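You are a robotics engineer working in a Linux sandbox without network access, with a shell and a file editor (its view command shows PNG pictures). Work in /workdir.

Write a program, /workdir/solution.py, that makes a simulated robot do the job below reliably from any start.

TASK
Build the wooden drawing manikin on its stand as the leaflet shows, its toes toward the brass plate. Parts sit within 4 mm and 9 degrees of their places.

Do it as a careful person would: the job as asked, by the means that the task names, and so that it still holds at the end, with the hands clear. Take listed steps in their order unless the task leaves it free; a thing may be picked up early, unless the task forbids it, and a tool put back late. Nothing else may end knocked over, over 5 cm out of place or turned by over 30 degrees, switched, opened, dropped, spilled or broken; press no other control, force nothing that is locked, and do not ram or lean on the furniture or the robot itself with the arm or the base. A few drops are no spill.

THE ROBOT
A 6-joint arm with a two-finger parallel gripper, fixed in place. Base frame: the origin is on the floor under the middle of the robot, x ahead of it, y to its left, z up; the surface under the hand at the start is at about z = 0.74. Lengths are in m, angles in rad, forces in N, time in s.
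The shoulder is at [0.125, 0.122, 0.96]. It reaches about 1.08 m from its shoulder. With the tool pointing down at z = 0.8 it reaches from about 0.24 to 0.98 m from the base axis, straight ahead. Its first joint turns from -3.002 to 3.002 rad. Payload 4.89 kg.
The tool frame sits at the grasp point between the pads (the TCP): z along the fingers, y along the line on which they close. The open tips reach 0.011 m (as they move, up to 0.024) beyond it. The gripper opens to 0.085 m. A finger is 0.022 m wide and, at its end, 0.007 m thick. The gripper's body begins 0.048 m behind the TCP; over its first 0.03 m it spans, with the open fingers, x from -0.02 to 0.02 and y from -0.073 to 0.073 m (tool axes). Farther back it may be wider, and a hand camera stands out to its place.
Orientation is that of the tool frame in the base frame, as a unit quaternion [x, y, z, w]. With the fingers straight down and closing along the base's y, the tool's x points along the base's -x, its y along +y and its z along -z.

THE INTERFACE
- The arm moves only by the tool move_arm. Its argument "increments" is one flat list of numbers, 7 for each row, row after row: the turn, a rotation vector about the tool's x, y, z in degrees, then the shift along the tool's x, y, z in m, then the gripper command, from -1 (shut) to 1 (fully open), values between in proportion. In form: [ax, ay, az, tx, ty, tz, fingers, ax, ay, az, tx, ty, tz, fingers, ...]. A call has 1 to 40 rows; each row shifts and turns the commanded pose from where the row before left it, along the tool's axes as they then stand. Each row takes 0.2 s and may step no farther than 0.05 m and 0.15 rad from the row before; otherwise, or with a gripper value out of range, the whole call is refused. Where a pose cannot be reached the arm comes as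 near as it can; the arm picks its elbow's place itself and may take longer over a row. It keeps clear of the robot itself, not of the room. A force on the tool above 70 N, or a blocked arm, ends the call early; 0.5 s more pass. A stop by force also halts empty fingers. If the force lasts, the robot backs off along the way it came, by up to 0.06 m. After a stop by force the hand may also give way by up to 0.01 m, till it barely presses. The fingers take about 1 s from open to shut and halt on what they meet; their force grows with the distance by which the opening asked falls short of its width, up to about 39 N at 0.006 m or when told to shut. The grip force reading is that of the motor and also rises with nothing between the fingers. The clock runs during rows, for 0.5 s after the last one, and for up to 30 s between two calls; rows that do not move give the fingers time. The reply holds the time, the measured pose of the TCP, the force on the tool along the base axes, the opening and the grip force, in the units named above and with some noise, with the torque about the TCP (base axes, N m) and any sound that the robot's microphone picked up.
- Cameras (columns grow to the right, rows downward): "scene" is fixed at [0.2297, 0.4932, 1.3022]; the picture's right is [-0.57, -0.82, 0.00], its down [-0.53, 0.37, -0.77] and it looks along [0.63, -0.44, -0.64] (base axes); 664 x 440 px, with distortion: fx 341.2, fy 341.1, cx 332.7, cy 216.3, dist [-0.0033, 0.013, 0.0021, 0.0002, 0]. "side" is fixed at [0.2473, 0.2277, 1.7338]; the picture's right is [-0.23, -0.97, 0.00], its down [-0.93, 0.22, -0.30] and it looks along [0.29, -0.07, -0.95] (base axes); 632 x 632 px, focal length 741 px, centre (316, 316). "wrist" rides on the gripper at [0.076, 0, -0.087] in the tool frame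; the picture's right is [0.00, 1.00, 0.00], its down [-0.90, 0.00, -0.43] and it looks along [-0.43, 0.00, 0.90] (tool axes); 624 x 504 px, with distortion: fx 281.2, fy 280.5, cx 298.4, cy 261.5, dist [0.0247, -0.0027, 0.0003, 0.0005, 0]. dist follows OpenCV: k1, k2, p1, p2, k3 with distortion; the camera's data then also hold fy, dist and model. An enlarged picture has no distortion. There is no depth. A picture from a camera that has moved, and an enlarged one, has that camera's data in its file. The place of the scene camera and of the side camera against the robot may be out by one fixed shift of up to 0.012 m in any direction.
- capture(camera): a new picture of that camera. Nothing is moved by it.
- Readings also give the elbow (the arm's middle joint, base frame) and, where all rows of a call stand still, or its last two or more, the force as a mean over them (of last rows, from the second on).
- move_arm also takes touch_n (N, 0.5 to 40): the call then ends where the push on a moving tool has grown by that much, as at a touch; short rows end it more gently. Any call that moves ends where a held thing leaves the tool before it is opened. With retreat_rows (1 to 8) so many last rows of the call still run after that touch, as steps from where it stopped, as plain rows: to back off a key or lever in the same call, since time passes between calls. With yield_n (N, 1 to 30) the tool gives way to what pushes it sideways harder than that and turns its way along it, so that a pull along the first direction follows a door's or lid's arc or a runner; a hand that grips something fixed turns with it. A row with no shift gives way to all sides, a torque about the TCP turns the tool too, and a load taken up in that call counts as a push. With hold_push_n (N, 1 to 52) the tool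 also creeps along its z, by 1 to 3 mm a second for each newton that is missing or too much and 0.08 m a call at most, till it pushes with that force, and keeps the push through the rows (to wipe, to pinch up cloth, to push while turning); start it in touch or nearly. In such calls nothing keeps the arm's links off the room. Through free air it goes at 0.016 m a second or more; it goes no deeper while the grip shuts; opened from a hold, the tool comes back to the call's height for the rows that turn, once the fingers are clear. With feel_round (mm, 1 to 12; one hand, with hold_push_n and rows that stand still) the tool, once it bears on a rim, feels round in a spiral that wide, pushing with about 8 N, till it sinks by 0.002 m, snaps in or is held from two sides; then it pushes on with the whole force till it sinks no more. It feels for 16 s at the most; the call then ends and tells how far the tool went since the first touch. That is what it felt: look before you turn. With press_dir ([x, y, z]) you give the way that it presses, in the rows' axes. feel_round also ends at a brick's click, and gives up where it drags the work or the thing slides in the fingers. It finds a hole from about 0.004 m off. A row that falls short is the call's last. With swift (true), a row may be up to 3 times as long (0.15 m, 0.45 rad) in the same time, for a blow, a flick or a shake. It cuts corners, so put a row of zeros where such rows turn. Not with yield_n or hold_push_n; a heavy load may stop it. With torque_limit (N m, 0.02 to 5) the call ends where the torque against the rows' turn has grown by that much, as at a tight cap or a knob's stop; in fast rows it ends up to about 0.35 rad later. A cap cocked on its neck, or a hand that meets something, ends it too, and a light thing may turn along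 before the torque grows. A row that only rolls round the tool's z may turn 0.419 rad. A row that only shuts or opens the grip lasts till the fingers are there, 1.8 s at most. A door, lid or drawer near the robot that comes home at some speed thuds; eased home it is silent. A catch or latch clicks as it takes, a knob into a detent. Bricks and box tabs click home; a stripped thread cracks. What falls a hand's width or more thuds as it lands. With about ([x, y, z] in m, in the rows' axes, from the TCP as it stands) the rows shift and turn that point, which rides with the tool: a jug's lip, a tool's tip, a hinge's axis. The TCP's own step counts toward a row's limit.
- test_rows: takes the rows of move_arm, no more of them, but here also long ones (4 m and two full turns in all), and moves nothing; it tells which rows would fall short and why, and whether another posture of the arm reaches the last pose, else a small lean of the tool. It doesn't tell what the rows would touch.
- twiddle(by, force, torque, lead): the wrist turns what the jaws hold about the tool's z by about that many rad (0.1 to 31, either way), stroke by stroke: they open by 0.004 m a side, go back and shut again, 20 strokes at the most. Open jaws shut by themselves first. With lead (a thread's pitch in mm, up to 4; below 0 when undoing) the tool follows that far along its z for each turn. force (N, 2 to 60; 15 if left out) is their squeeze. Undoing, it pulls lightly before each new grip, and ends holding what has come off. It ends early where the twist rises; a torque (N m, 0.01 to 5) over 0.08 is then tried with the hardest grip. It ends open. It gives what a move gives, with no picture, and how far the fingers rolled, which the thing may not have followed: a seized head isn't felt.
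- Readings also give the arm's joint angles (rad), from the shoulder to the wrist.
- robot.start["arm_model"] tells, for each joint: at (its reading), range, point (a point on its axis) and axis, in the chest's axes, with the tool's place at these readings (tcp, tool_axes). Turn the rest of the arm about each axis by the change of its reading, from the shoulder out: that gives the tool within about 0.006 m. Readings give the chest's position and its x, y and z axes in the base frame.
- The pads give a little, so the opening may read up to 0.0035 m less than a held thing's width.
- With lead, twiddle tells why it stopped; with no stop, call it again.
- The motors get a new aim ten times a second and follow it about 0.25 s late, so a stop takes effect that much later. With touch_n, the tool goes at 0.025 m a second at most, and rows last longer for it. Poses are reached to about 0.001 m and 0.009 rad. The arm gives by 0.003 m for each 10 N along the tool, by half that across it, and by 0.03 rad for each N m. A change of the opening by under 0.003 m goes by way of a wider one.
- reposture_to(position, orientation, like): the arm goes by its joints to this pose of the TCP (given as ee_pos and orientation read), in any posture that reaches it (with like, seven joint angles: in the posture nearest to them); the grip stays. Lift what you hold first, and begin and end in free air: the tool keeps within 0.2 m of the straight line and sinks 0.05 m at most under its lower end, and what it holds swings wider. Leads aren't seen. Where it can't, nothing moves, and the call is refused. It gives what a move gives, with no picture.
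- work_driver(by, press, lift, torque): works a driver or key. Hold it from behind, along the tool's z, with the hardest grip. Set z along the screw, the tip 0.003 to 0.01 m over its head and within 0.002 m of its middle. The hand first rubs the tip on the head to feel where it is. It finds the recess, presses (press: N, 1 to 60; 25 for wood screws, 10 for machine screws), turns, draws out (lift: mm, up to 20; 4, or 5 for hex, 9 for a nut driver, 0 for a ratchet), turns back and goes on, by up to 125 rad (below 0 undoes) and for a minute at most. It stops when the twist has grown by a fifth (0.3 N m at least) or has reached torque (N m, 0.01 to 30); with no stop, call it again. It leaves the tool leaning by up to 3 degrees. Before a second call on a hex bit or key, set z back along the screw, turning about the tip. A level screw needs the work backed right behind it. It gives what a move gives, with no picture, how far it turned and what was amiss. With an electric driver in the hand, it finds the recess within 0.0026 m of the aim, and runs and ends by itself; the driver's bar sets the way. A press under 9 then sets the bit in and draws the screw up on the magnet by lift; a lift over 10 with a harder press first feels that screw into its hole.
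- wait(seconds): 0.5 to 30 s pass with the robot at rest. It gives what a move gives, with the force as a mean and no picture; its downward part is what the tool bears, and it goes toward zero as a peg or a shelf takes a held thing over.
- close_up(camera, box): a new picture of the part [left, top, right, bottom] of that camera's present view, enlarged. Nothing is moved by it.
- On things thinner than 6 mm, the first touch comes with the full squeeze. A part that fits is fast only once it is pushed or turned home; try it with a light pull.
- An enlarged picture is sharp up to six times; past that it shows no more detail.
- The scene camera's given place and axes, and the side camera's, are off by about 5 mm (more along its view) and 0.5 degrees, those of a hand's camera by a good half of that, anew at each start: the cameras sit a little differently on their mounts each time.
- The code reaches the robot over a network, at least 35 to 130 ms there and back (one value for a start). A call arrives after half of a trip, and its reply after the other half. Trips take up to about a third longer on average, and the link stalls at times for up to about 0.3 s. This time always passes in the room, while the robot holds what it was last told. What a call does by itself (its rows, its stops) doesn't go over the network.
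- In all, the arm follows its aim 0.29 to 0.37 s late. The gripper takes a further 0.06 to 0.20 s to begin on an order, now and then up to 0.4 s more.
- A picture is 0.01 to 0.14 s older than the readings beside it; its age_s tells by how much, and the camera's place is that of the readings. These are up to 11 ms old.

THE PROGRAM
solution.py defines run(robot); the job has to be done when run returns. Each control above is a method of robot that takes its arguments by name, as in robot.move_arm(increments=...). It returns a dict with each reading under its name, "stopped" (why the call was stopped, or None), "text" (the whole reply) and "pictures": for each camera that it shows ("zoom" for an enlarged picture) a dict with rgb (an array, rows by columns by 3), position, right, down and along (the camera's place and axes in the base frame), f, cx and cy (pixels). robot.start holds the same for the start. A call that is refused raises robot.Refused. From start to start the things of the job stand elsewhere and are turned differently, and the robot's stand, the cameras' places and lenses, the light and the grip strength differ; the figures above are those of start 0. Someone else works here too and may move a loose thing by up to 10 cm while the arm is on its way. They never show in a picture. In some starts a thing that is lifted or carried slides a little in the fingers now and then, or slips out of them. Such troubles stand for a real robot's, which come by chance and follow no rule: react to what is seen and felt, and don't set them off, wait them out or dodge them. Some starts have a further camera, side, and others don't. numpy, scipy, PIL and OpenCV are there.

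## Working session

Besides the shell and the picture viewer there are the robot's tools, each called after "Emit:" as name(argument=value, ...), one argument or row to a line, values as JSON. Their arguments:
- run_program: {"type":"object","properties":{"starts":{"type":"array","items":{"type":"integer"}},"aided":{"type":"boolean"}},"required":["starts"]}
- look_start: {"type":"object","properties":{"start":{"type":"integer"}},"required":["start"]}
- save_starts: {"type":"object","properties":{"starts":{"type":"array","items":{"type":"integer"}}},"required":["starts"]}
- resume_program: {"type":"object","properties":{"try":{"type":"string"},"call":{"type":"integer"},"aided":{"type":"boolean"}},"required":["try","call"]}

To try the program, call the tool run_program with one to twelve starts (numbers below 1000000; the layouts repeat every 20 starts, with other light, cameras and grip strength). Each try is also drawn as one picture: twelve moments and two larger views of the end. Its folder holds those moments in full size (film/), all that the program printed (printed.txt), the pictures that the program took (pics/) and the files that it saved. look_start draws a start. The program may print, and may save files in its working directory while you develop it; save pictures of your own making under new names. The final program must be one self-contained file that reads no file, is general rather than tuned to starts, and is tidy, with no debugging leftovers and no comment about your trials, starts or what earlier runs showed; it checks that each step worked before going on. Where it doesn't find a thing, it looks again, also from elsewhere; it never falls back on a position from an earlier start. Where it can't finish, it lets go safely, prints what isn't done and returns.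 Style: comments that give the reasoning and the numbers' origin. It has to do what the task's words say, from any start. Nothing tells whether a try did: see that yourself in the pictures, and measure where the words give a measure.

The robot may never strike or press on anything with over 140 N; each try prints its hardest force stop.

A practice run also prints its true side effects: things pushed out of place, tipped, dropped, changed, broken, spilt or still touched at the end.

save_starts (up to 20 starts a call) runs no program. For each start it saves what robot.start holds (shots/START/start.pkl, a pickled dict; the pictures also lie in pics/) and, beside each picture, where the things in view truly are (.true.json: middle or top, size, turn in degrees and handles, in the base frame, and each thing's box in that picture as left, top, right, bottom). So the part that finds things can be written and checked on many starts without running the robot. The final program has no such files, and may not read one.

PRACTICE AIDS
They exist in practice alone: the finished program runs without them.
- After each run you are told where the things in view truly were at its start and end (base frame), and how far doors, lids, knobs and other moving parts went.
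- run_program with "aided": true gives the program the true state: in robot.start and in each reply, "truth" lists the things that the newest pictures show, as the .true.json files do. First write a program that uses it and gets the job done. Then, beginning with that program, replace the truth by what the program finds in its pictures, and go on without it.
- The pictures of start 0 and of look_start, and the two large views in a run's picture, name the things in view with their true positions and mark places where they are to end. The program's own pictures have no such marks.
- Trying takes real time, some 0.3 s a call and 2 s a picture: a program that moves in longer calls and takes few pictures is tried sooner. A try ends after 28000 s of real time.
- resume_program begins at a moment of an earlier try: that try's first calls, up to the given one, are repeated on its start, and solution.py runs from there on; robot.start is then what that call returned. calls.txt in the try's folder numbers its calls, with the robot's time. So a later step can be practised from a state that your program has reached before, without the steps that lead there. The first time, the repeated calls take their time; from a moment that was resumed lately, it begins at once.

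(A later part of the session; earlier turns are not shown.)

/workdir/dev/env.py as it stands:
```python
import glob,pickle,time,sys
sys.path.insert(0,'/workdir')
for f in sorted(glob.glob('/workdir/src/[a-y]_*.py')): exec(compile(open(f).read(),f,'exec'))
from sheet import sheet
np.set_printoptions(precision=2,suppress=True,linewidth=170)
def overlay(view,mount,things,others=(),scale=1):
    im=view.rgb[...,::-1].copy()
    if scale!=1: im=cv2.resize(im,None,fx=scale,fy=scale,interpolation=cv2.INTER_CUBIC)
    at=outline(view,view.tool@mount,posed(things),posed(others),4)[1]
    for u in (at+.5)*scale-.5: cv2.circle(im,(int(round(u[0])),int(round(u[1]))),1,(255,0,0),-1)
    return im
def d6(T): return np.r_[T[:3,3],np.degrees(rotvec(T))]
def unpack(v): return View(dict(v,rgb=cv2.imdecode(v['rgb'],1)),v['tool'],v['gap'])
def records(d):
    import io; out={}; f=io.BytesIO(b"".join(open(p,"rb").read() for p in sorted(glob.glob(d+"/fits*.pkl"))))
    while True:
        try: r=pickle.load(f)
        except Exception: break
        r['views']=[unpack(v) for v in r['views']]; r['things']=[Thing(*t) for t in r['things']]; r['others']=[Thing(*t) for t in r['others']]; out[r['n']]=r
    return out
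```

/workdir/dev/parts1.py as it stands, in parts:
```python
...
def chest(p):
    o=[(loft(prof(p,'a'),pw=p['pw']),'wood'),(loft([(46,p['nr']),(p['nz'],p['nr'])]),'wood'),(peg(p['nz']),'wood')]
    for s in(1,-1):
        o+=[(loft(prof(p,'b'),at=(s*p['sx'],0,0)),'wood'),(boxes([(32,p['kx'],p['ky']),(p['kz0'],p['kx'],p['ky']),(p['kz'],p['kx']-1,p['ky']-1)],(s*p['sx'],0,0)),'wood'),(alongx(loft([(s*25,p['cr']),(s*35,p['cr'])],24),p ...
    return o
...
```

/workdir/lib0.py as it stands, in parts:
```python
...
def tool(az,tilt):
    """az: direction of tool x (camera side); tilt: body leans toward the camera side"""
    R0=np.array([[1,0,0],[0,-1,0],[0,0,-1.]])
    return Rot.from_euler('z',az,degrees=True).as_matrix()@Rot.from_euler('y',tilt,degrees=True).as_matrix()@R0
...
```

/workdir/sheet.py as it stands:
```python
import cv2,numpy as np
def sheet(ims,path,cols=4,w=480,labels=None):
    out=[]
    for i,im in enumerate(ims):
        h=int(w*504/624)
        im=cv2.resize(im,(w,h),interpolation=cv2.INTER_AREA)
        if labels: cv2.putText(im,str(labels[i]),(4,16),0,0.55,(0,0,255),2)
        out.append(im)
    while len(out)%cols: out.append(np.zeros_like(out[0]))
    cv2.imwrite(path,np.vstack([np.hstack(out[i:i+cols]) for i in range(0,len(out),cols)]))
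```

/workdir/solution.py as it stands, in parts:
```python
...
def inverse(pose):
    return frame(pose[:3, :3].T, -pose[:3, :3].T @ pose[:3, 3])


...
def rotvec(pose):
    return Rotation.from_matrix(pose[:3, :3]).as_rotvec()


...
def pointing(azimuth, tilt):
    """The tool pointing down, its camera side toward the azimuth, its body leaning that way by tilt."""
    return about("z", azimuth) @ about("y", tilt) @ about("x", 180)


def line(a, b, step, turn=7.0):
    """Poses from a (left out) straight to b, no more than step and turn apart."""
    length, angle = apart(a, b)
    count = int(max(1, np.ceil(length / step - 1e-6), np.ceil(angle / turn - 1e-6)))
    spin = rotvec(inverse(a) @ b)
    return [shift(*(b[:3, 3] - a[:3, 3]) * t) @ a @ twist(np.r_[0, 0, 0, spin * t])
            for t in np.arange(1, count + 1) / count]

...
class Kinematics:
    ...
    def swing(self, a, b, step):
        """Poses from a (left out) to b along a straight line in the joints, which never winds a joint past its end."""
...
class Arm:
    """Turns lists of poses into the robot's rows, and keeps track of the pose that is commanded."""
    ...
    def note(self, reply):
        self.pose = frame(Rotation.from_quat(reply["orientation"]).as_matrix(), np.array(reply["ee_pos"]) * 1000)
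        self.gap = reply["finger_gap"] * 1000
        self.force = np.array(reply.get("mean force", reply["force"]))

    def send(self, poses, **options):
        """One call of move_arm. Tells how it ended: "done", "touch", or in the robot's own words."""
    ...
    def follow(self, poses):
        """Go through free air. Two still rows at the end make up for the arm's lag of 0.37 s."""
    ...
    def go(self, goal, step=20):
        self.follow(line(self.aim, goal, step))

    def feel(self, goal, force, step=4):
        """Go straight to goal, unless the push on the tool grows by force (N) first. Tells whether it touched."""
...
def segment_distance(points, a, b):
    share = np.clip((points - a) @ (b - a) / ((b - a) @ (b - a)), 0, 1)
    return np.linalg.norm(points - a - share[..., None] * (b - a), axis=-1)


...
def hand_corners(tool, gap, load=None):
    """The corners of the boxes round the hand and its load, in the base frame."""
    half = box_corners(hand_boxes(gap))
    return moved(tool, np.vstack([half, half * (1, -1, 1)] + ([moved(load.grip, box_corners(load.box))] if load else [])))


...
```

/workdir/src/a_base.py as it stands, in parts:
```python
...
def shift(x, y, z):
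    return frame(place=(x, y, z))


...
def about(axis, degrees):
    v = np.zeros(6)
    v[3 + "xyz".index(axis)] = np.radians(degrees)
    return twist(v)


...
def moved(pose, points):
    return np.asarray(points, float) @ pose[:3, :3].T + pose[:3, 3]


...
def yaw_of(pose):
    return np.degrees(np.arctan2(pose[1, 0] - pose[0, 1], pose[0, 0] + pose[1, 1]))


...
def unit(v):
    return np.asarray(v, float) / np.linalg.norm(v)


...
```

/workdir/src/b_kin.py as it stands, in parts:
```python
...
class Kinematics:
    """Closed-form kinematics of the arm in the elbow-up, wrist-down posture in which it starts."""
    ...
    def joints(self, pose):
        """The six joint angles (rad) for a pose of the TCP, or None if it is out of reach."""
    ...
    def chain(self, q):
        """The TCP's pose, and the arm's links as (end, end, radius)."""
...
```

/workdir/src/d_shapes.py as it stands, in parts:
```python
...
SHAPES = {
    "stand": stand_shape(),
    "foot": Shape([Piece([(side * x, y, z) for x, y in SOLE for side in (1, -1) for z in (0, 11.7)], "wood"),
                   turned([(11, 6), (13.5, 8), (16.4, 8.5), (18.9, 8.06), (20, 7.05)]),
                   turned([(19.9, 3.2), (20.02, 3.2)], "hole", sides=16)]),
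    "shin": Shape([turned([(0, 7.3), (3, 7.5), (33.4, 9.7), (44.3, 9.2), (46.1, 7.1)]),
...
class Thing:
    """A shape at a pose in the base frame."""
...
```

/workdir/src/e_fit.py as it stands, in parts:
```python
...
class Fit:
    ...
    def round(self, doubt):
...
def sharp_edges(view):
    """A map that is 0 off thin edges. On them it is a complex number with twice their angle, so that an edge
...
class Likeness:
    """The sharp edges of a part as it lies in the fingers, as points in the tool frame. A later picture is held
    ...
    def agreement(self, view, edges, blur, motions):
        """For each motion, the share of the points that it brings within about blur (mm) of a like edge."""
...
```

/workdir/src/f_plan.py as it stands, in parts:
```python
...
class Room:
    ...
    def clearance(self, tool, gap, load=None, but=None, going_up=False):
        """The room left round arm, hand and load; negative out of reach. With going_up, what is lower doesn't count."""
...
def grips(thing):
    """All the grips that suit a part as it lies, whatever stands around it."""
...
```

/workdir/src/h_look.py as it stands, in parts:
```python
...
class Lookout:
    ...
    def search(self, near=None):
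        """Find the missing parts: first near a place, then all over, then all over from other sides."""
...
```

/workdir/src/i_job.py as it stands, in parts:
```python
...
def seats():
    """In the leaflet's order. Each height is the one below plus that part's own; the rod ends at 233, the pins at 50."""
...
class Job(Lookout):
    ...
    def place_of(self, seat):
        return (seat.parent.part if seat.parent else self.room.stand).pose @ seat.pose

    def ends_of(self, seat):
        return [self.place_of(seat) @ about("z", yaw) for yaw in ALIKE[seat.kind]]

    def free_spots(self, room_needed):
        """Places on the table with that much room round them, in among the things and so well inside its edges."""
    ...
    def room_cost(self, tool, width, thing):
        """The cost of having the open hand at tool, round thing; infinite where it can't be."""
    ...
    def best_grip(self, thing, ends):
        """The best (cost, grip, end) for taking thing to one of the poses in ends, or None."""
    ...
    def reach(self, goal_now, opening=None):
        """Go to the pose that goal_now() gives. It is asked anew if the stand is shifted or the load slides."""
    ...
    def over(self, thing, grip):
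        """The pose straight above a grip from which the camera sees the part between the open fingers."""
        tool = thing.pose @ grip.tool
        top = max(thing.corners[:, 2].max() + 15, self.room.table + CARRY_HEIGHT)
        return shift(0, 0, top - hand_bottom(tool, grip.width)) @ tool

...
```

```bash
cd /workdir; cat > /tmp/t.py <<'E'
exec(open('/workdir/dev/env.py').read())
for s in (3,6):
    st=pickle.load(open(f'/workdir/runs/013_start{s}/states.pkl','rb'))
    class R: start=pickle.load(open(f'/workdir/shots/{s}/start.pkl','rb'))
    j=Job(R); room=j.room; S=st[2 if s==3 else 1]
    room.things=[Thing(*t) for t in S['things']]; room.stand,room.leaflet,room.rack=[next(t for t in room.things if t.kind==k) for k in('stand','leaflet','rack')]
    room.table=S['table']; room.built=[room.stand]
    for seat,i in zip(j.seats,S['seats']):
        if i is not None: seat.part=room.things[i]; room.built.append(seat.part)
    print(s,'shoulder',room.kin.chest[:3,3],'stand',room.stand.pose[:3,3],yaw_of(room.stand.pose),'leaflet',room.leaflet.pose[:3,3],yaw_of(room.leaflet.pose))
    foot=[t for t in j.loose if t.kind=='foot'][0]; seat=j.seats[1]
    print(foot.pose[:3,3],yaw_of(foot.pose))
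    for t in j.loose:
        if np.linalg.norm(t.middle-foot.middle)<110: print('  near',t.kind,t.middle-foot.middle)
    if s==3:
        c,g,e=j.best_grip(foot,j.ends_of(seat)); tool=j.over(foot,g); print(tool, room.kin.joints(tool)); print(np.array([np.r_[a,b,r] for a,b,r in room.kin.chain(room.kin.joints(tool))[1]]))
    else:
        for g in sorted(grips(foot),key=lambda g:g.cost):
            print(round(g.cost),g.width,np.round(g.tool[:3,0],2),'start %.0f %.1f'%(j.room_cost(foot.pose@g.tool,g.width,foot),room.clearance(foot.pose@g.tool,g.width+9,but=foot,going_up=True)),'end %.0f'%j.room_cost(j.place_of(seat)@g.tool,g.width,foot))
        print(j.free_spots(SHAPES['foot'].radius+25))
E
python3 /tmp/t.py
```

```text
3 shoulder [ 60.    0.  959.8] stand [ 427.25 -353.85  739.83] -43.59851363931081 leaflet [ 496.96 -604.45  740.  ] -134.09294356481342
[ 301.19 -297.42  739.82] 119.62200960911316
  near foot [0. 0. 0.]
  near upper arm [-81.8 -59.4   2.3]
[[  -0.43    0.87    0.25  309.74]
 [   0.75    0.49   -0.43 -289.11]
 [  -0.5     0.     -0.87  844.08]
 [   0.      0.      0.      1.  ]] [-1.3   0.09  2.79  3.39  1.45 -0.21]
[[ 189.1    35.75  959.8   199.21   -0.76 1383.07   58.  ]
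 [  60.47  -39.18 1383.07  218.48    4.58 1383.07   58.  ]
 [  76.86  -34.64 1383.07  104.29 -133.71 1004.81   42.  ]
 [  73.45 -142.25 1004.81  226.65  -99.82 1004.81   42.  ]
 [ 220.82  -78.8   992.59  249.94 -183.92 1053.66   42.  ]
 [ 243.76 -173.06 1075.31  267.24 -214.35  993.04   42.  ]]
6 shoulder [ 60.1   -0.01 960.1 ] stand [ 471.06 -127.16  739.93] 50.599441627532435 leaflet [ 583.44 -555.11  740.  ] -133.3475006747296
[ 604.52 -235.63  739.92] 35.50338676171676
  near waist ball [  5.19 -86.86  -1.  ]
  near thigh [74.48 52.51 37.  ]
  near foot [0. 0. 0.]
0 46.7 [-1.  0.  0.] start 2 12.9 end inf
0 46.7 [ 1. -0.  0.] start 2 12.9 end inf
2 46.7 [-0.98  0.    0.17] start 0 22.1 end inf
2 46.7 [-0.98  0.   -0.17] start 3 12.1 end inf
2 46.7 [ 0.98 -0.    0.17] start 3 12.1 end inf
2 46.7 [ 0.98 -0.   -0.17] start 9 8.3 end inf
6 46.7 [-0.94  0.    0.34] start 16 6.4 end inf
6 46.7 [-0.94  0.   -0.34] start 0 26.4 end inf
6 46.7 [ 0.94 -0.    0.34] start 0 26.4 end inf
6 46.7 [ 0.94 -0.   -0.34] start inf 0.0 end inf
13 46.7 [-0.87  0.    0.5 ] start inf 0.0 end inf
13 46.7 [-0.87  0.   -0.5 ] start 24 4.9 end inf
13 46.7 [ 0.87 -0.    0.5 ] start 0 23.6 end inf
13 46.7 [ 0.87 -0.   -0.5 ] start inf 0.0 end 44
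24 46.7 [-0.77  0.    0.64] start inf 0.0 end inf
24 46.7 [-0.77  0.   -0.64] start inf 0.0 end inf
24 46.7 [ 0.77 -0.    0.64] start 0 19.8 end inf
24 46.7 [ 0.77 -0.   -0.64] start inf 0.0 end inf
25 21.6 [0. 1. 0.] start 1 17.5 end inf
25 21.6 [-0. -1.  0.] start 5 17.5 end inf
27 21.6 [0.   0.98 0.17] start 1 18.2 end inf
27 21.6 [ 0.    0.98 -0.17] start inf -23.3 end inf
27 21.6 [-0.   -0.98  0.17] start inf -23.3 end inf
27 21.6 [-0.   -0.98 -0.17] start 6 18.2 end inf
31 21.6 [0.   0.94 0.34] start 0 19.8 end inf
31 21.6 [ 0.    0.94 -0.34] start inf -46.5 end inf
31 21.6 [-0.   -0.94  0.34] start inf -46.5 end inf
31 21.6 [-0.   -0.94 -0.34] start 6 19.8 end inf
38 46.7 [-0.64  0.    0.77] start inf 0.0 end inf
38 46.7 [ 0.64 -0.    0.77] start 6 10.1 end inf
38 21.6 [0.   0.87 0.5 ] start 0 22.6 end inf
38 21.6 [ 0.    0.87 -0.5 ] start inf -45.0 end inf
38 21.6 [-0.   -0.87  0.5 ] start inf -45.0 end inf
38 21.6 [-0.   -0.87 -0.5 ] start 7 22.6 end inf
49 21.6 [0.   0.77 0.64] start 0 24.8 end inf
49 21.6 [ 0.    0.77 -0.64] start inf -22.8 end inf
49 21.6 [-0.   -0.77  0.64] start inf -22.8 end inf
49 21.6 [-0.   -0.77 -0.64] start 7 24.8 end inf
62 21.6 [0.   0.64 0.77] start 0 18.8 end inf
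62 21.6 [-0.   -0.64  0.77] start inf -11.0 end inf
[array([ 597.43, -159.31,  739.93]), array([ 379.83, -217.41,  739.93]), array([ 529.39, -250.51,  739.93]), array([ 522.51, -370.89,  739.93]), array([ 449.47, -374.88,  739.93]), array([ 679.44, -278.43,  739.93]), array([ 495.74, -415.39,  739.93]), array([ 547.23, -417.98,  739.93]), array([ 745.34, -286.46,  739.93]), array([ 713.31, -337.21,  739.93]), array([ 591.82, -450.17,  739.93]), array([ 504.89, -497.87,  739.93]), array([ 472.8 , -541.99,  739.93])]
```

```bash
cd /workdir; cat > /tmp/t.py <<'E'
exec(open('/workdir/dev/env.py').read())
R=records('/workdir/runs/013_start12')
ims=[]
for n in (97,99):
    r=R[n]; a,b=r['views']; L=Likeness(a,r['mount'],r['things'][0].shape,r['grip'])
    if n==97: ims.append(a.rgb[...,::-1].copy())
    ims.append(b.rgb[...,::-1].copy())
    e=sharp_edges(b)
    err=b.tool[:3,:3].T@r['err'][1]; print(n,'true err in tool',err, 'ray',unit(moved(r['grip'],r['things'][0].shape.middle)-r['mount'][:3,3]))
    vals=np.array(list(itertools.product(np.arange(-4,4.1,.25),np.arange(-3,5,.25),np.arange(-10,10.1,1))))
    M=np.array([shift(x,0,z+5)@about('y',s)@shift(0,0,-5) for x,z,s in vals])
    for blur in (.4,.15):
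        sc=L.agreement(b,e,blur,M); o=np.argsort(-sc)[:4]; print(blur,[(vals[i],round(sc[i],2)) for i in o],L.agreement(b,e,blur,np.eye(4)[None]))
sheet(ims,'/workdir/pics/a.png',3,530,['ref','97','99'])
E
python3 /tmp/t.py
```

```text
97 true err in tool [-0.08 -1.64  0.9 ] ray [-0.62  0.01  0.78]
0.4 [(array([0.  , 0.25, 0.  ]), np.float64(0.42)), (array([-0.25,  0.75, -1.  ]), np.float64(0.42)), (array([-0.25,  0.5 ,  0.  ]), np.float64(0.42)), (array([-0.5 ,  1.25, -1.  ]), np.float64(0.42))] [0.41]
0.15 [(array([-0.5,  0.5,  0. ]), np.float64(0.28)), (array([-1. ,  1.5, -1. ]), np.float64(0.28)), (array([-0.75,  1.25, -1.  ]), np.float64(0.28)), (array([-0.25, -0.25,  1.  ]), np.float64(0.28))] [0.25]
99 true err in tool [-0.24 -2.28  1.41] ray [-0.62  0.01  0.78]
0.4 [(array([ 1.25, -1.5 ,  0.  ]), np.float64(0.44)), (array([ 1.  , -1.25,  0.  ]), np.float64(0.44)), (array([ 0.5 , -0.25, -1.  ]), np.float64(0.44)), (array([ 0.75, -1.  ,  0.  ]), np.float64(0.44))] [0.41]
0.15 [(array([ 1.25, -1.  , -1.  ]), np.float64(0.31)), (array([ 1.  , -0.75, -1.  ]), np.float64(0.31)), (array([ 1.5 , -1.25, -1.  ]), np.float64(0.3)), (array([ 1. , -0.5, -1. ]), np.float64(0.3))] [0.24]
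```

View /workdir/pics/a.png

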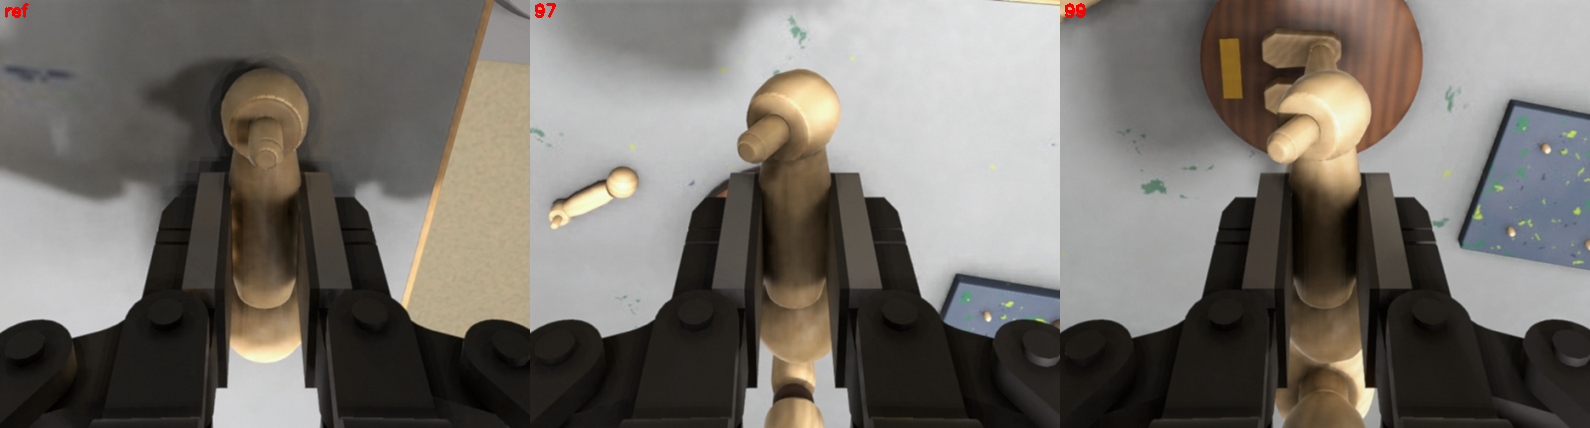

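```bash
cd /workdir; cat > dev/exp2.py <<'E'
import pickle
def run(robot):
    arm=Arm(robot); kin=arm.kin; rng=np.random.default_rng(1); out=[]
    home=shift(480,-60,1130)@pointing(180,0)
    arm.go(shift(0,0,1130-arm.aim[2,3])@arm.aim,40); arm.follow(kin.swing(arm.aim,home,45))
    # false touches and repeatability of small moves
    for f in (0.6,0.8,1.0,1.5):
        res=[]
        for i in range(6):
            g=shift(0,0,-14*(i%2==0))@home; t=arm.feel(g,f,1.5); res.append((int(t),np.round((arm.pose-arm.aim)[:3,3],1).tolist()))
        print(f,res)
    res=[]
    for i in range(8):
        arm.feel(shift(0,0,-0.5)@arm.aim,1.5,1); res.append(np.round((arm.pose-arm.aim)[:3,3],1).tolist())
    print('small',res)
    t=arm.robot.move_arm(increments=[0,0,7,0,0,0,1]*12,touch_n=2); print(t['stopped'],t['time_s']); t=arm.robot.move_arm(increments=[0,0,-7,0,0,0,1]*12+[0,7,0,0,0,0,1]*5+[0,-7,0,0,0,0,1]*5,touch_n=2); print(t['stopped'],t['time_s']); arm.note(t); arm.aim=arm.pose
    while len(out)<450:
        r,b=rng.uniform(170,400),rng.uniform(-75,70)
        g=shift(*kin.chest[:2,3],0)@about('z',b)@shift(r,0,rng.choice([765,800,850,900,1000,1100]))@about('z',rng.uniform(0,360))@about('y',rng.uniform(0,55))@about('z',rng.choice([0,180,rng.uniform(0,360)]))@about('x',180)
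        if kin.joints(g) is None: continue
        way=kin.swing(arm.aim,g,25)
        if len(way)>40: continue
        rows,before=[],arm.aim
        for p in way:
            s=inverse(before)@p; rows+=[*np.degrees(rotvec(s)),*s[:3,3]/1000,0]; before=p
        rep=robot.test_rows(increments=[float(v) for v in rows])
        if len(out)<3: print({k:v for k,v in rep.items() if k!='text'})
        out.append((way,rep['text']))
    pickle.dump(out,open('reach.pkl','wb'))
E
cat src/[a-y]_*.py dev/exp2.py > solution.py
```

```text
(no output)
```

Emit:
run_program(
  starts=[3,0],
  aided=true,
)

```text
start 3: the program ran to its end; ended at 164 s after 486 calls; force stops 0; side effects: none; picture: runs/014_start3/film.png
truly, at the start (base frame, m): manikin stand middle [0.423, -0.358, 0.856], turned -44.0 degrees; manikin foot middle [0.337, -0.166, 0.75], turned 154.0 degrees; manikin foot middle [0.688, -0.058, 0.75], turned -65.0 degrees; manikin shin middle [0.485, -0.153, 0.786], turned -165.0 degrees; manikin shin middle [0.619, -0.19, 0.786], turned -165.0 degrees; manikin thigh middle [0.561, -0.205, 0.787], turned -165.0 degrees; manikin thigh middle [0.503, -0.22, 0.787], turned -165.0 degrees; manikin pelvis middle [0.638, -0.363, 0.754], turned 127.0 degrees; manikin waist ball middle [0.475, -0.511, 0.749], turned 65.0 degrees; manikin chest middle [0.531, -0.438, 0.773], turned -131.0 degrees; manikin head middle [0.282, -0.421, 0.76], turned -172.0 degrees; manikin upper arm middle [0.23, -0.351, 0.752], turned -158.0 degrees; manikin forearm middle [0.601, -0.122, 0.784], turned -165.0 degrees; manikin upper arm middle [0.148, -0.476, 0.752], turned -123.0 degrees; manikin forearm middle [0.543, -0.137, 0.784], turned -165.0 degrees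; peg board middle [0.552, -0.171, 0.749], turned -165.0 degrees
truly, at the end (base frame, m): manikin stand middle [0.423, -0.358, 0.856], turned -44.0 degrees; manikin foot middle [0.337, -0.166, 0.75], turned 154.0 degrees; manikin foot middle [0.688, -0.058, 0.75], turned -65.0 degrees; manikin shin middle [0.485, -0.153, 0.786], turned -165.0 degrees; manikin shin middle [0.619, -0.19, 0.786], turned -165.0 degrees; manikin thigh middle [0.561, -0.205, 0.787], turned -165.0 degrees; manikin thigh middle [0.503, -0.22, 0.787], turned -165.0 degrees; manikin pelvis middle [0.638, -0.363, 0.754], turned 127.0 degrees; manikin waist ball middle [0.475, -0.511, 0.749], turned 65.0 degrees; manikin chest middle [0.531, -0.438, 0.773], turned -131.0 degrees; manikin head middle [0.282, -0.421, 0.76], turned -172.0 degrees; manikin upper arm middle [0.23, -0.351, 0.752], turned -158.0 degrees; manikin forearm middle [0.601, -0.122, 0.784], turned -165.0 degrees; manikin upper arm middle [0.148, -0.476, 0.752], turned -123.0 degrees; manikin forearm middle [0.543, -0.137, 0.784], turned -165.0 degrees; peg board middle [0.552, -0.171, 0.749], turned -165.0 degrees
, 0.12, 0.019], 'yaw': -165.0, 'tilt': 0, 'foot_top_z': [0.74, 0.759]}], 'pictures': {}}
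{'stopped': None, 'every row is in reach': '', 'truth': [{'name': 'manikin stand', 'centre': [0.423, -0.358, 0.856], 'size': [0.14, 0.14, 0.233], 'yaw': -44.0, 'tilt': 0, 'foot_top_z': [0.74, 0.973]}, {'name': 'manikin foot', 'centre': [0.337, -0.166, 0.75], 'size': [0.022, 0.047, 0.02], 'yaw': 154.0, 'tilt': 0, 'foot_top_z': [0.74, 0.76]}, {'name': 'manikin foot', 'centre': [0.688, -0.058, 0.75], 'size': [0.022, 0.047, 0.02], 'yaw': -65.0, 'tilt': 0, 'foot_top_z': [0.74, 0.76]}, {'name': 'manikin shin', 'centre': [0.485, -0.153, 0.786], 'size': [0.02, 0.02, 0.068], 'yaw': -165.0, 'tilt': 0, 'foot_top_z': [0.752, 0.82]}, {'name': 'manikin shin', 'centre': [0.619, -0.19, 0.786], 'size': [0.02, 0.02, 0.068], 'yaw': -165.0, 'tilt': 0, 'foot_top_z': [0.752, 0.82]}, {'name': 'manikin thigh', 'centre': [0.561, -0.205, 0.787], 'size': [0.024, 0.024, 0.07], 'yaw': -165.0, 'tilt': 0, 'foot_top_z': [0.752, 0.822]}, {'name': 'manikin thigh', 'centre': [0.503, -0.22, 0.787], 'size': [0.024, 0.024, 0.07], 'yaw': -165.0, 'tilt': 0, 'foot_top_z': [0.752, 0.822]}, {'name': 'manikin pelvis', 'centre': [0.638, -0.363, 0.754], 'size': [0.058, 0.032, 0.028], 'yaw': 127.0, 'tilt': 0, 'foot_top_z': [0.74, 0.768]}, {'name': 'manikin waist ball', 'centre': [0.475, -0.511, 0.749], 'size': [0.026, 0.026, 0.018], 'yaw': 65.0, 'tilt': 0, 'foot_top_z': [0.74, 0.758]}, {'name': 'manikin chest', 'centre': [0.531, -0.438, 0.773], 'size': [0.106, 0.034, 0.067], 'yaw': -131.0, 'tilt': 0, 'foot_top_z': [0.74, 0.807]}, {'name': 'manikin head', 'centre': [0.282, -0.421, 0.76], 'size': [0.029, 0.029, 0.04], 'yaw': -172.0, 'tilt': 0, 'foot_top_z': [0.74, 0.78]}, {'name': 'manikin upper arm', 'centre': [0.23, -0.351, 0.752], 'size': [0.071, 0.021, 0.024], 'yaw': -158.0, 'tilt': 0, 'foot_top_z': [0.74, 0.764]},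 {'name': 'manikin forearm', 'centre': [0.601, -0.122, 0.784], 'size': [0.017, 0.015, 0.065], 'yaw': -165.0, 'tilt': 0, 'foot_top_z': [0.752, 0.817]}, {'name': 'manikin upper arm', 'centre': [0.148, -0.476, 0.752], 'size': [0.071, 0.021, 0.024], 'yaw': -123.0, 'tilt': 0, 'foot_top_z': [0.74, 0.764]}, {'name': 'manikin forearm', 'centre': [0.543, -0.137, 0.784], 'size': [0.017, 0.015, 0.065], 'yaw': -165.0, 'tilt': 0, 'foot_top_z': [0.752, 0.817]}, {'name': 'peg board', 'centre': [0.552, -0.171, 0.749], 'size': [0.18, 0.12, 0.019], 'yaw': -165.0, 'tilt': 0, 'foot_top_z': [0.74, 0.759]}], 'pictures': {}}

start 0: the program ran to its end; ended at 139 s after 486 calls; force stops 0; side effects: none; picture: runs/014_start0/film.png
truly, at the start (base frame, m): manikin stand middle [0.497, 0.17, 0.856], turned -88.0 degrees; manikin foot middle [0.431, 0.043, 0.75], turned 51.0 degrees; manikin foot middle [0.324, 0.052, 0.75], turned 56.0 degrees; manikin shin middle [0.551, 0.36, 0.786], turned -106.0 degrees; manikin shin middle [0.651, 0.457, 0.786], turned -106.0 degrees; manikin thigh middle [0.635, 0.399, 0.787], turned -106.0 degrees; manikin thigh middle [0.618, 0.341, 0.787], turned -106.0 degrees; manikin pelvis middle [0.523, -0.206, 0.754], turned -27.0 degrees; manikin waist ball middle [0.625, -0.061, 0.749], turned 112.0 degrees; manikin chest middle [0.616, 0.099, 0.773], turned -75.0 degrees; manikin head middle [0.551, -0.002, 0.76], turned 165.0 degrees; manikin upper arm middle [0.49, -0.069, 0.752], turned -86.0 degrees; manikin forearm middle [0.584, 0.476, 0.784], turned -106.0 degrees; manikin upper arm middle [0.35, -0.089, 0.752], turned -107.0 degrees; manikin forearm middle [0.568, 0.418, 0.784], turned -106.0 degrees; leaflet middle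 [0.789, -0.051, 0.873], turned -93.0 degrees
truly, at the end (base frame, m): manikin stand middle [0.497, 0.17, 0.856], turned -88.0 degrees; manikin foot middle [0.431, 0.043, 0.75], turned 51.0 degrees; manikin foot middle [0.324, 0.052, 0.75], turned 56.0 degrees; manikin shin middle [0.551, 0.36, 0.786], turned -106.0 degrees; manikin shin middle [0.651, 0.457, 0.786], turned -106.0 degrees; manikin thigh middle [0.635, 0.399, 0.787], turned -106.0 degrees; manikin thigh middle [0.618, 0.341, 0.787], turned -106.0 degrees; manikin pelvis middle [0.523, -0.206, 0.754], turned -27.0 degrees; manikin waist ball middle [0.625, -0.061, 0.749], turned 112.0 degrees; manikin chest middle [0.616, 0.099, 0.773], turned -75.0 degrees; manikin head middle [0.551, -0.002, 0.76], turned 165.0 degrees; manikin upper arm middle [0.49, -0.069, 0.752], turned -86.0 degrees; manikin forearm middle [0.584, 0.476, 0.784], turned -106.0 degrees; manikin upper arm middle [0.35, -0.089, 0.752], turned -107.0 degrees; manikin forearm middle [0.568, 0.418, 0.784], turned -106.0 degrees; leaflet middle [0.789, -0.051, 0.873], turned -93.0 degrees
3], 'size': [0.42, 0.193, 0.265], 'yaw': -93.0, 'tilt': 0, 'foot_top_z': [0.74, 1.005]}], 'pictures': {}}
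{'stopped': None, 'every row is in reach': '', 'truth': [{'name': 'manikin stand', 'centre': [0.497, 0.17, 0.856], 'size': [0.14, 0.14, 0.233], 'yaw': -88.0, 'tilt': 0, 'foot_top_z': [0.74, 0.973]}, {'name': 'manikin foot', 'centre': [0.431, 0.043, 0.75], 'size': [0.022, 0.047, 0.02], 'yaw': 51.0, 'tilt': 0, 'foot_top_z': [0.74, 0.76]}, {'name': 'manikin foot', 'centre': [0.324, 0.052, 0.75], 'size': [0.022, 0.047, 0.02], 'yaw': 56.0, 'tilt': 0, 'foot_top_z': [0.74, 0.76]}, {'name': 'manikin shin', 'centre': [0.551, 0.36, 0.786], 'size': [0.02, 0.02, 0.068], 'yaw': -106.0, 'tilt': 0, 'foot_top_z': [0.752, 0.82]}, {'name': 'manikin shin', 'centre': [0.651, 0.457, 0.786], 'size': [0.02, 0.02, 0.068], 'yaw': -106.0, 'tilt': 0, 'foot_top_z': [0.752, 0.82]}, {'name': 'manikin thigh', 'centre': [0.635, 0.399, 0.787], 'size': [0.024, 0.024, 0.07], 'yaw': -106.0, 'tilt': 0, 'foot_top_z': [0.752, 0.822]}, {'name': 'manikin thigh', 'centre': [0.618, 0.341, 0.787], 'size': [0.024, 0.024, 0.07], 'yaw': -106.0, 'tilt': 0, 'foot_top_z': [0.752, 0.822]}, {'name': 'manikin pelvis', 'centre': [0.523, -0.206, 0.754], 'size': [0.058, 0.032, 0.028], 'yaw': -27.0, 'tilt': 0, 'foot_top_z': [0.74, 0.768]}, {'name': 'manikin waist ball', 'centre': [0.625, -0.061, 0.749], 'size': [0.026, 0.026, 0.018], 'yaw': 112.0, 'tilt': 0, 'foot_top_z': [0.74, 0.758]}, {'name': 'manikin chest', 'centre': [0.616, 0.099, 0.773], 'size': [0.106, 0.034, 0.067], 'yaw': -75.0, 'tilt': 0, 'foot_top_z': [0.74, 0.807]}, {'name': 'manikin head', 'centre': [0.551, -0.002, 0.76], 'size': [0.029, 0.029, 0.04], 'yaw': 165.0, 'tilt': 0, 'foot_top_z': [0.74, 0.78]}, {'name': 'manikin upper arm', 'centre': [0.49, -0.069, 0.752], 'size': [0.071, 0.021, 0.024], 'yaw': -86.0, 'tilt': 0, 'foot_top_z': [0.74, 0.764]}, {'name': 'manikin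 forearm', 'centre': [0.584, 0.476, 0.784], 'size': [0.017, 0.015, 0.065], 'yaw': -106.0, 'tilt': 0, 'foot_top_z': [0.752, 0.817]}, {'name': 'manikin upper arm', 'centre': [0.35, -0.089, 0.752], 'size': [0.071, 0.021, 0.024], 'yaw': -107.0, 'tilt': 0, 'foot_top_z': [0.74, 0.764]}, {'name': 'manikin forearm', 'centre': [0.568, 0.418, 0.784], 'size': [0.017, 0.015, 0.065], 'yaw': -106.0, 'tilt': 0, 'foot_top_z': [0.752, 0.817]}, {'name': 'leaflet', 'centre': [0.789, -0.051, 0.873], 'size': [0.42, 0.193, 0.265], 'yaw': -93.0, 'tilt': 0, 'foot_top_z': [0.74, 1.005]}], 'pictures': {}}
```

```bash
cd /workdir; head -6 runs/014_start3/printed.txt | cut -c1-260; sed -n 7p runs/014_start3/printed.txt | cut -c1-100; cat > /tmp/t.py <<'E'
exec(open('/workdir/dev/env.py').read())
import re,collections
for s in (3,0):
    kin=Kinematics(pickle.load(open(f'/workdir/shots/{s}/start.pkl','rb')))
    D=pickle.load(open(f'/workdir/runs/014_start{s}/reach.pkl','rb'))
    good=[];bad=[]
    for k,(way,text) in enumerate(D):
        t=text.split('truth')[0]
        if 'every row is in reach' in t: good+=way; continue
        if len(bad)<2: print(t[:300])
        n=int(re.search(r'row (\d+)',t).group(1)); good+=way[:n-1]; bad.append((way[n-1],re.sub(r'[\d.]+','#',t[t.index('row'):][:70])))
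    print(s,len(good),len(bad),collections.Counter(b[1] for b in bad).most_common(4))
    def feat(p):
        q=kin.joints(p)
        if q is None: return [np.nan]*7
        L=kin.chain(q)[1]; c=kin.chest[:3,3]; r=lambda x:np.hypot(*(x-c)[:2])
        col=min(r(x) for x in moved(p,[(0,0,0),(100,0,-100),(0,0,-kin.hand)]))
        return [q[2],col,r(L[3][0]),r(L[3][1]),r(L[4][1]),L[3][0][2],q[3]]
    G=np.array([feat(p) for p in good]); B=np.array([feat(b[0]) for b in bad])
    B=B[B[:,1]>215]; G=G[G[:,1]>215]
    print('bad with column>215',len(B)); print(B[np.argsort(B[:,0])][:14].round(2))
    print('good q3 percentiles',np.nanpercentile(G[:,0],[90,99,99.9,100]),'r wrist1',np.nanpercentile(G[:,2],[0,.1,1,10]))
E
python3 /tmp/t.py
```

```text
0.6 [(0, [-0.2, -0.4, -1.4]), (0, [-1.5, -0.2, -2.4]), (0, [0.0, -1.2, -1.3]), (0, [-0.5, -1.1, -2.1]), (0, [-0.6, -0.8, -1.1]), (0, [0.0, -1.1, -1.5])]
0.8 [(0, [0.0, -0.4, -0.9]), (0, [-0.6, -1.1, -1.4]), (0, [0.2, -0.2, -1.7]), (0, [0.3, -1.1, -1.5]), (0, [0.1, -1.0, -0.7]), (0, [0.1, -0.6, -1.4])]
1.0 [(0, [0.1, -0.9, -2.1]), (0, [0.1, -0.6, -1.7]), (0, [-0.4, -0.9, -0.2]), (0, [-0.1, -0.4, -1.6]), (0, [0.0, -0.4, -1.4]), (0, [-0.1, -1.0, -1.2])]
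1.5 [(0, [-0.2, -0.8, -1.2]), (0, [-0.2, -0.7, -2.5]), (0, [-0.1, -0.7, -1.3]), (0, [-0.4, -0.8, -1.4]), (0, [-0.3, -0.5, -1.7]), (0, [-0.2, -0.5, -1.7])]
small [[-0.2, -0.5, -1.2], [-0.2, -0.6, -1.9], [-0.2, -0.6, -1.4], [-0.2, -0.4, -1.8], [-0.2, -1.3, -1.3], [-0.2, -1.3, -0.8], [-0.1, -1.2, -1.4], [-0.1, -1.2, -0.9]]
None 93.5
None 98.7
would fall short: row 27, 28, 29 (row 27: the arm would meet the robot's body; short by 0.005 m and 0.035 rad; no clear posture reaches the last pose from here; it does with the tool turned by [0.227, 0.279, 0.384] rad about the base axes)
would fall short: row 20, 21, 22, 23, 24, 25, 26, 27, 28 (row 20: the arm would meet the robot's body; short by 0.005 m and 0.052 rad; no clear posture reaches the last pose from here; it does with the tool turned by [-0.017, 0.262, 0.0] rad about the base axes)
3 8681 36 [("row # (row #: the arm would meet the robot's body; short by # m ", 12), ("row #, #, # (row #: the arm would meet the robot's body; short by ", 8), ("row #, # (row #: the arm would meet the robot's body; short by #", 5), ("row #, #, #, # (row #: the arm would meet the robot's body; short", 4)]
bad with column>215 24
[[   2.    260.89  240.44  274.1   359.19 1333.65    1.29]
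 [   2.02  223.26  194.37  234.73  309.9  1349.69    1.01]
 [   2.04  284.64  179.54  222.61  308.2  1349.37    1.45]
 [   2.18  297.35  234.92  269.27  359.41 1257.6     1.79]
 [   2.27  262.58  224.09  259.88  347.74 1224.13    1.73]
 [   2.31  326.02  221.14  257.34  343.56 1206.53    2.24]
 [   2.32  236.02  141.99  193.6   274.53 1255.3     1.64]
 [   2.38  269.86  289.75  318.24  396.18 1057.96    1.96]
 [   2.39  229.24  297.2   325.03  394.09 1008.49    1.98]
 [   2.41  232.86  278.97  308.45  373.68 1052.06    1.78]
 [   2.45  216.74  276.25  306.    377.52 1013.88    2.03]
 [   2.48  258.96  129.91  184.92  258.96 1196.11    2.19]
 [   2.51  255.22  248.62  281.31  350.89 1027.29    1.99]
 [   2.58  295.21  207.75  245.93  323.54 1058.95    2.06]]
good q3 percentiles [2.43 2.67 2.75 2.79] r wrist1 [ 73.44  84.15 117.63 202.2 ]
would fall short: row 27, 28, 29 (row 27: the arm would meet the robot's body; short by 0.006 m and 0.035 rad; no clear posture reaches the last pose from here; it does with the tool turned by [0.227, 0.279, 0.384] rad about the base axes)
would fall short: row 20, 21, 22, 23, 24, 25, 26, 27, 28 (row 20: the arm would meet the robot's body; short by 0.005 m and 0.07 rad; no clear posture reaches the last pose from here; it does with the tool turned by [-0.017, 0.262, 0.0] rad about the base axes)
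0 8714 37 [("row # (row #: the arm would meet the robot's body; short by # m ", 15), ("row #, #, # (row #: the arm would meet the robot's body; short by ", 6), ("row #, # (row #: the arm would meet the robot's body; short by #", 6), ("row #, #, #, # (row #: the arm would meet the robot's body; short", 4)]
bad with column>215 25
[[   2.    260.89  240.48  274.16  359.2  1333.66    1.29]
 [   2.02  223.6   194.83  235.14  310.2  1350.67    1.01]
 [   2.04  284.68  179.63  222.71  308.26 1349.57    1.45]
 [   2.18  297.69  235.37  269.69  359.8  1258.15    1.79]
 [   2.3   261.07  218.76  255.32  342.56 1216.41    1.74]
 [   2.32  236.1   142.24  193.81  274.73 1255.77    1.64]
 [   2.34  327.95  215.21  252.29  337.71 1198.14    2.27]
 [   2.38  270.19  290.19  318.65  396.53 1058.07    1.96]
 [   2.39  229.24  297.24  325.09  394.11 1008.48    1.98]
 [   2.4   215.09   75.41  151.72  215.09 1250.32    1.3 ]
 [   2.41  233.08  279.28  308.75  373.93 1052.12    1.78]
 [   2.45  216.83  276.45  306.2   377.68 1013.89    2.03]
 [   2.48  259.07  130.04  185.05  259.07 1196.35    2.19]
 [   2.51  255.72  249.33  281.96  351.47 1027.38    1.99]]
good q3 percentiles [2.43 2.67 2.76 2.79] r wrist1 [ 73.51  85.91 118.06 202.44]
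```

```bash
cd /workdir; cat > /tmp/t.py <<'E'
exec(open('/workdir/dev/env.py').read())
import re,collections
s=3
kin=Kinematics(pickle.load(open(f'/workdir/shots/{s}/start.pkl','rb')))
D=pickle.load(open(f'/workdir/runs/014_start{s}/reach.pkl','rb'))
good=[];bad=[]
for k,(way,text) in enumerate(D):
    t=text.split('truth')[0]
    if 'every row is in reach' in t: good+=way[-8:]; continue
    n=int(re.search(r'row (\d+)',t).group(1)); good+=way[:n-1][-8:]; bad.append(way[n-1])
def feat(p):
    q=kin.joints(p)
    if q is None: return [np.nan]*9
    L=kin.chain(q)[1]; c=kin.chest[:3,3]; r=lambda x:np.hypot(*(x-c)[:2])
    col=min(r(x) for x in moved(p,[(0,0,0),(100,0,-100),(0,0,-kin.hand)]))
    H=hand_corners(p,42)
    W=np.array([L[4][0],L[4][1],L[5][0],L[5][1]])
    return [q[2],q[3],col,segment_distance(H,*L[0][:2]).min(),segment_distance(H,*L[2][:2]).min(),segment_distance(H,c-(0,0,900),c).min(),segment_distance(W,*L[0][:2]).min(),segment_distance(W,c-(0,0,900),c).min(),p[2,3]]
G=np.array([feat(p) for p in good]); B=np.array([feat(b) for b in bad])
print('q3 q4 col H-upper H-fore H-col W-upper W-col z'); print(B[np.argsort(B[:,0])].round(1))
print(np.nanpercentile(G,[0,0.3,1,5,99,100],axis=0).round(1))
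E
python3 /tmp/t.py
cat > dev/exp2.py <<'E'
def run(robot):
    arm=Arm(robot); kin=arm.kin
    home=shift(480,-60,1130)@pointing(180,0)
    arm.go(shift(0,0,1130-arm.aim[2,3])@arm.aim,40); arm.follow(kin.swing(arm.aim,home,45))
    np.set_printoptions(precision=2,suppress=True,linewidth=200)
    for touch in (0,1):
      for d in ((0,0,0),(0,0,.5),(0,0,2),(0,0,4),(0,0,12),(.5,.5,0),(2,2,0)):
        res=[]
        for i in range(12):
            g=shift(*np.array(d)*(1 if i%4<2 else -1))@arm.aim
            arm.send(line(arm.aim,g,2)+[g]*2,**({'touch_n':1.5} if touch else {})); res.append(np.r_[(arm.pose-arm.aim)[:3,3],np.degrees(rotvec(inverse(arm.aim)@arm.pose))])
        res=np.array(res); print(touch,d,'mean',res.mean(0)[:3],'sd',res.std(0),'step sd',np.diff(res,axis=0).std(0)[:3]/1.41)
E
cat src/[a-y]_*.py dev/exp2.py > solution.py
```

```text
q3 q4 col H-upper H-fore H-col W-upper W-col z
[[   2.     1.3  260.9  269.2   61.7  260.9  338.2  432.9 1100. ]
 [   2.     1.   223.3  181.   143.4  251.6  339.6  403.2 1097. ]
 [   2.     1.4  284.6  261.4  123.6  281.1  328.8  434.6 1102. ]
 [   2.2    1.8  297.4  280.    90.1  288.9  298.   388.3 1020.2]
 [   2.3    1.7  262.6  260.6   47.6  240.7  278.2  360.  1014.9]
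 [   2.3    1.1  181.8   69.1  135.6  157.1  260.4  300.3 1013.2]
 [   2.3    1.1  191.1   79.1  140.6  164.4  263.5  305.2 1017.4]
 [   2.3    2.2  326.   288.3  120.8  319.1  264.1  337.5 1010. ]
 [   2.3    1.6  174.   190.   112.   213.9  268.8  347.7 1014.6]
 [   2.3    1.6  236.   216.   117.5  202.4  267.1  344.2 1018.6]
 [   2.4    1.1  209.3   92.7  161.6  184.1  249.9  296.8 1019.3]
 [   2.4    2.   269.9  211.6  156.3  256.2  247.4  319.4  818.4]
 [   2.4    2.   229.2  231.6  116.8  192.1  243.8  315.   765. ]
 [   2.4    1.3  202.4   81.8  151.   154.   248.   288.1 1000. ]
 [   2.4    1.8  232.9  162.6  131.2  195.4  240.9  312.5  810.2]
 [   2.4    2.   216.7  225.7  104.9  179.5  228.5  296.9  771.8]
 [   2.5    2.2  259.   238.2  109.8  247.5  217.9  284.  1007.6]
 [   2.5    2.   255.2  160.8  146.9  215.8  210.4  277.4  785.7]
 [   2.6    1.4  153.9   67.9  138.9  142.4  197.6  246.4  900. ]
 [   2.6    2.1  295.2  179.8  163.9  243.   187.2  253.3  822.9]
 [   2.6    1.6  185.5   66.7  135.7  144.1  183.2  246.4  873.3]
 [   2.6    2.3  236.8  193.6   86.7  192.5  165.8  231.4  866. ]
 [   2.6    1.7  191.8   88.8  131.3  129.7  174.2  236.6  900. ]
 [   2.7    2.3  283.7  176.6  150.2  235.6  157.7  224.4  850. ]
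 [   2.7    4.4  268.2  221.8  107.4  257.7  136.4  190.9  738.5]
 [   2.7    4.2  275.   217.    81.2  244.5  152.6  190.6  746. ]
 [   2.7    2.   158.3   83.4  124.7  141.9  148.9  218.3  900. ]
 [   2.7    1.8   97.5   63.9  121.    94.7  151.8  221.7  900. ]
 [   2.7    2.5  222.3  190.2  123.   183.1  140.1  207.6  777.1]
 [   2.7    2.9  284.   223.1   95.2  218.1  136.1  201.1  803.7]
 [   2.8    3.7  275.2  220.9   94.2  218.7  126.7  184.3  761.9]
 [   2.8    2.3  187.2  130.5  142.7  164.7  116.6  191.1  850. ]
 [   2.8    2.5  245.1  158.5  137.6  182.7  109.4  184.1  800. ]
 [   2.8    2.8  167.1  164.3  112.5  156.2  107.   180.4  765. ]
 [   2.8    2.8  261.4  181.6  128.   210.   107.   180.3  800. ]
 [   2.8    4.1  254.8  206.8  100.3  241.   125.9  178.3  800. ]]
[[   1.6    0.8  103.1   74.6   24.9  104.4  110.9  183.2  729.1]
 [   1.7    0.9  129.7   88.7   40.   133.9  120.4  189.4  738.2]
 [   1.7    1.   154.8  107.2   52.1  150.6  134.3  200.   765. ]
 [   1.9    1.2  196.2  150.7   80.   184.5  168.1  229.9  778.2]
 [   2.7    3.5  416.6  358.1  171.2  380.8  366.3  525.1 1119.7]
 [   2.8    4.3  439.8  388.9  184.9  404.2  373.8  542.2 1135.8]]
```

Emit:
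run_program(
  starts=[3],
  aided=true,
)

```text
start 3: the program ran to its end; ended at 261 s after 170 calls; force stops 0; side effects: none; picture: runs/015_start3/film.png
truly, at the start (base frame, m): manikin stand middle [0.423, -0.358, 0.856], turned -44.0 degrees; manikin foot middle [0.337, -0.166, 0.75], turned 154.0 degrees; manikin foot middle [0.688, -0.058, 0.75], turned -65.0 degrees; manikin shin middle [0.485, -0.153, 0.786], turned -165.0 degrees; manikin shin middle [0.619, -0.19, 0.786], turned -165.0 degrees; manikin thigh middle [0.561, -0.205, 0.787], turned -165.0 degrees; manikin thigh middle [0.503, -0.22, 0.787], turned -165.0 degrees; manikin pelvis middle [0.638, -0.363, 0.754], turned 127.0 degrees; manikin waist ball middle [0.475, -0.511, 0.749], turned 65.0 degrees; manikin chest middle [0.531, -0.438, 0.773], turned -131.0 degrees; manikin head middle [0.282, -0.421, 0.76], turned -172.0 degrees; manikin upper arm middle [0.23, -0.351, 0.752], turned -158.0 degrees; manikin forearm middle [0.601, -0.122, 0.784], turned -165.0 degrees; manikin upper arm middle [0.148, -0.476, 0.752], turned -123.0 degrees; manikin forearm middle [0.543, -0.137, 0.784], turned -165.0 degrees; peg board middle [0.552, -0.171, 0.749], turned -165.0 degrees
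truly, at the end (base frame, m): manikin stand middle [0.423, -0.358, 0.856], turned -44.0 degrees; manikin foot middle [0.337, -0.166, 0.75], turned 154.0 degrees; manikin foot middle [0.688, -0.058, 0.75], turned -65.0 degrees; manikin shin middle [0.485, -0.153, 0.786], turned -165.0 degrees; manikin shin middle [0.619, -0.19, 0.786], turned -165.0 degrees; manikin thigh middle [0.561, -0.205, 0.787], turned -165.0 degrees; manikin thigh middle [0.503, -0.22, 0.787], turned -165.0 degrees; manikin pelvis middle [0.638, -0.363, 0.754], turned 127.0 degrees; manikin waist ball middle [0.475, -0.511, 0.749], turned 65.0 degrees; manikin chest middle [0.531, -0.438, 0.773], turned -131.0 degrees; manikin head middle [0.282, -0.421, 0.76], turned -172.0 degrees; manikin upper arm middle [0.23, -0.351, 0.752], turned -158.0 degrees; manikin forearm middle [0.601, -0.122, 0.784], turned -165.0 degrees; manikin upper arm middle [0.148, -0.476, 0.752], turned -123.0 degrees; manikin forearm middle [0.543, -0.137, 0.784], turned -165.0 degrees; peg board middle [0.552, -0.171, 0.749], turned -165.0 degrees
0 (0, 0, 0) mean [ 0.17 -0.05  0.83] sd [0. 0. 0. 0. 0. 0.] step sd [0. 0. 0.]
0 (0, 0, 0.5) mean [-0.01 -0.25 -0.52] sd [0.47 0.11 0.41 0.   0.   0.  ] step sd [0.23 0.05 0.31]
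0 (0, 0, 2) mean [-0.67 -1.01 -0.45] sd [0.13 0.55 0.5  0.   0.   0.  ] step sd [0.13 0.42 0.23]
0 (0, 0, 4) mean [-0.45 -0.42 -0.36] sd [0.42 0.33 0.31 0.   0.   0.  ] step sd [0.36 0.37 0.29]
0 (0, 0, 12) mean [-0.49 -0.46 -0.64] sd [0.49 0.48 0.39 0.   0.   0.  ] step sd [0.59 0.46 0.36]
0 (0.5, 0.5, 0) mean [-0.75 -0.95 -1.07] sd [0.38 0.36 0.55 0.   0.   0.  ] step sd [0.38 0.37 0.43]
0 (2, 2, 0) mean [-0.38 -0.36 -0.77] sd [0.31 0.42 0.5  0.   0.   0.  ] step sd [0.32 0.49 0.47]
1 (0, 0, 0) mean [ 0.15  0.15 -0.37] sd [0.04 0.   0.   0.   0.   0.  ] step sd [0.05 0.   0.  ]
1 (0, 0, 0.5) mean [-0.75 -0.67 -0.66] sd [0.18 0.46 0.34 0.   0.   0.  ] step sd [0.12 0.39 0.35]
1 (0, 0, 2) mean [-0.85 -0.61 -0.47] sd [0.43 0.45 0.2  0.   0.   0.  ] step sd [0.47 0.28 0.24]
1 (0, 0, 4) mean [-0.5  -0.49 -0.49] sd [0.46 0.14 0.37 0.   0.   0.  ] step sd [0.42 0.12 0.38]
1 (0, 0, 12) mean [-0.55 -0.66 -0.83] sd [0.39 0.36 0.42 0.   0.   0.  ] step sd [0.47 0.36 0.43]
1 (0.5, 0.5, 0) mean [-0.67 -0.02 -0.43] sd [0.35 0.41 0.12 0.   0.   0.  ] step sd [0.35 0.39 0.09]
1 (2, 2, 0) mean [-0.5  -0.53 -0.7 ] sd [0.29 0.42 0.56 0.   0.   0.  ] step sd [0.25 0.38 0.37]
```

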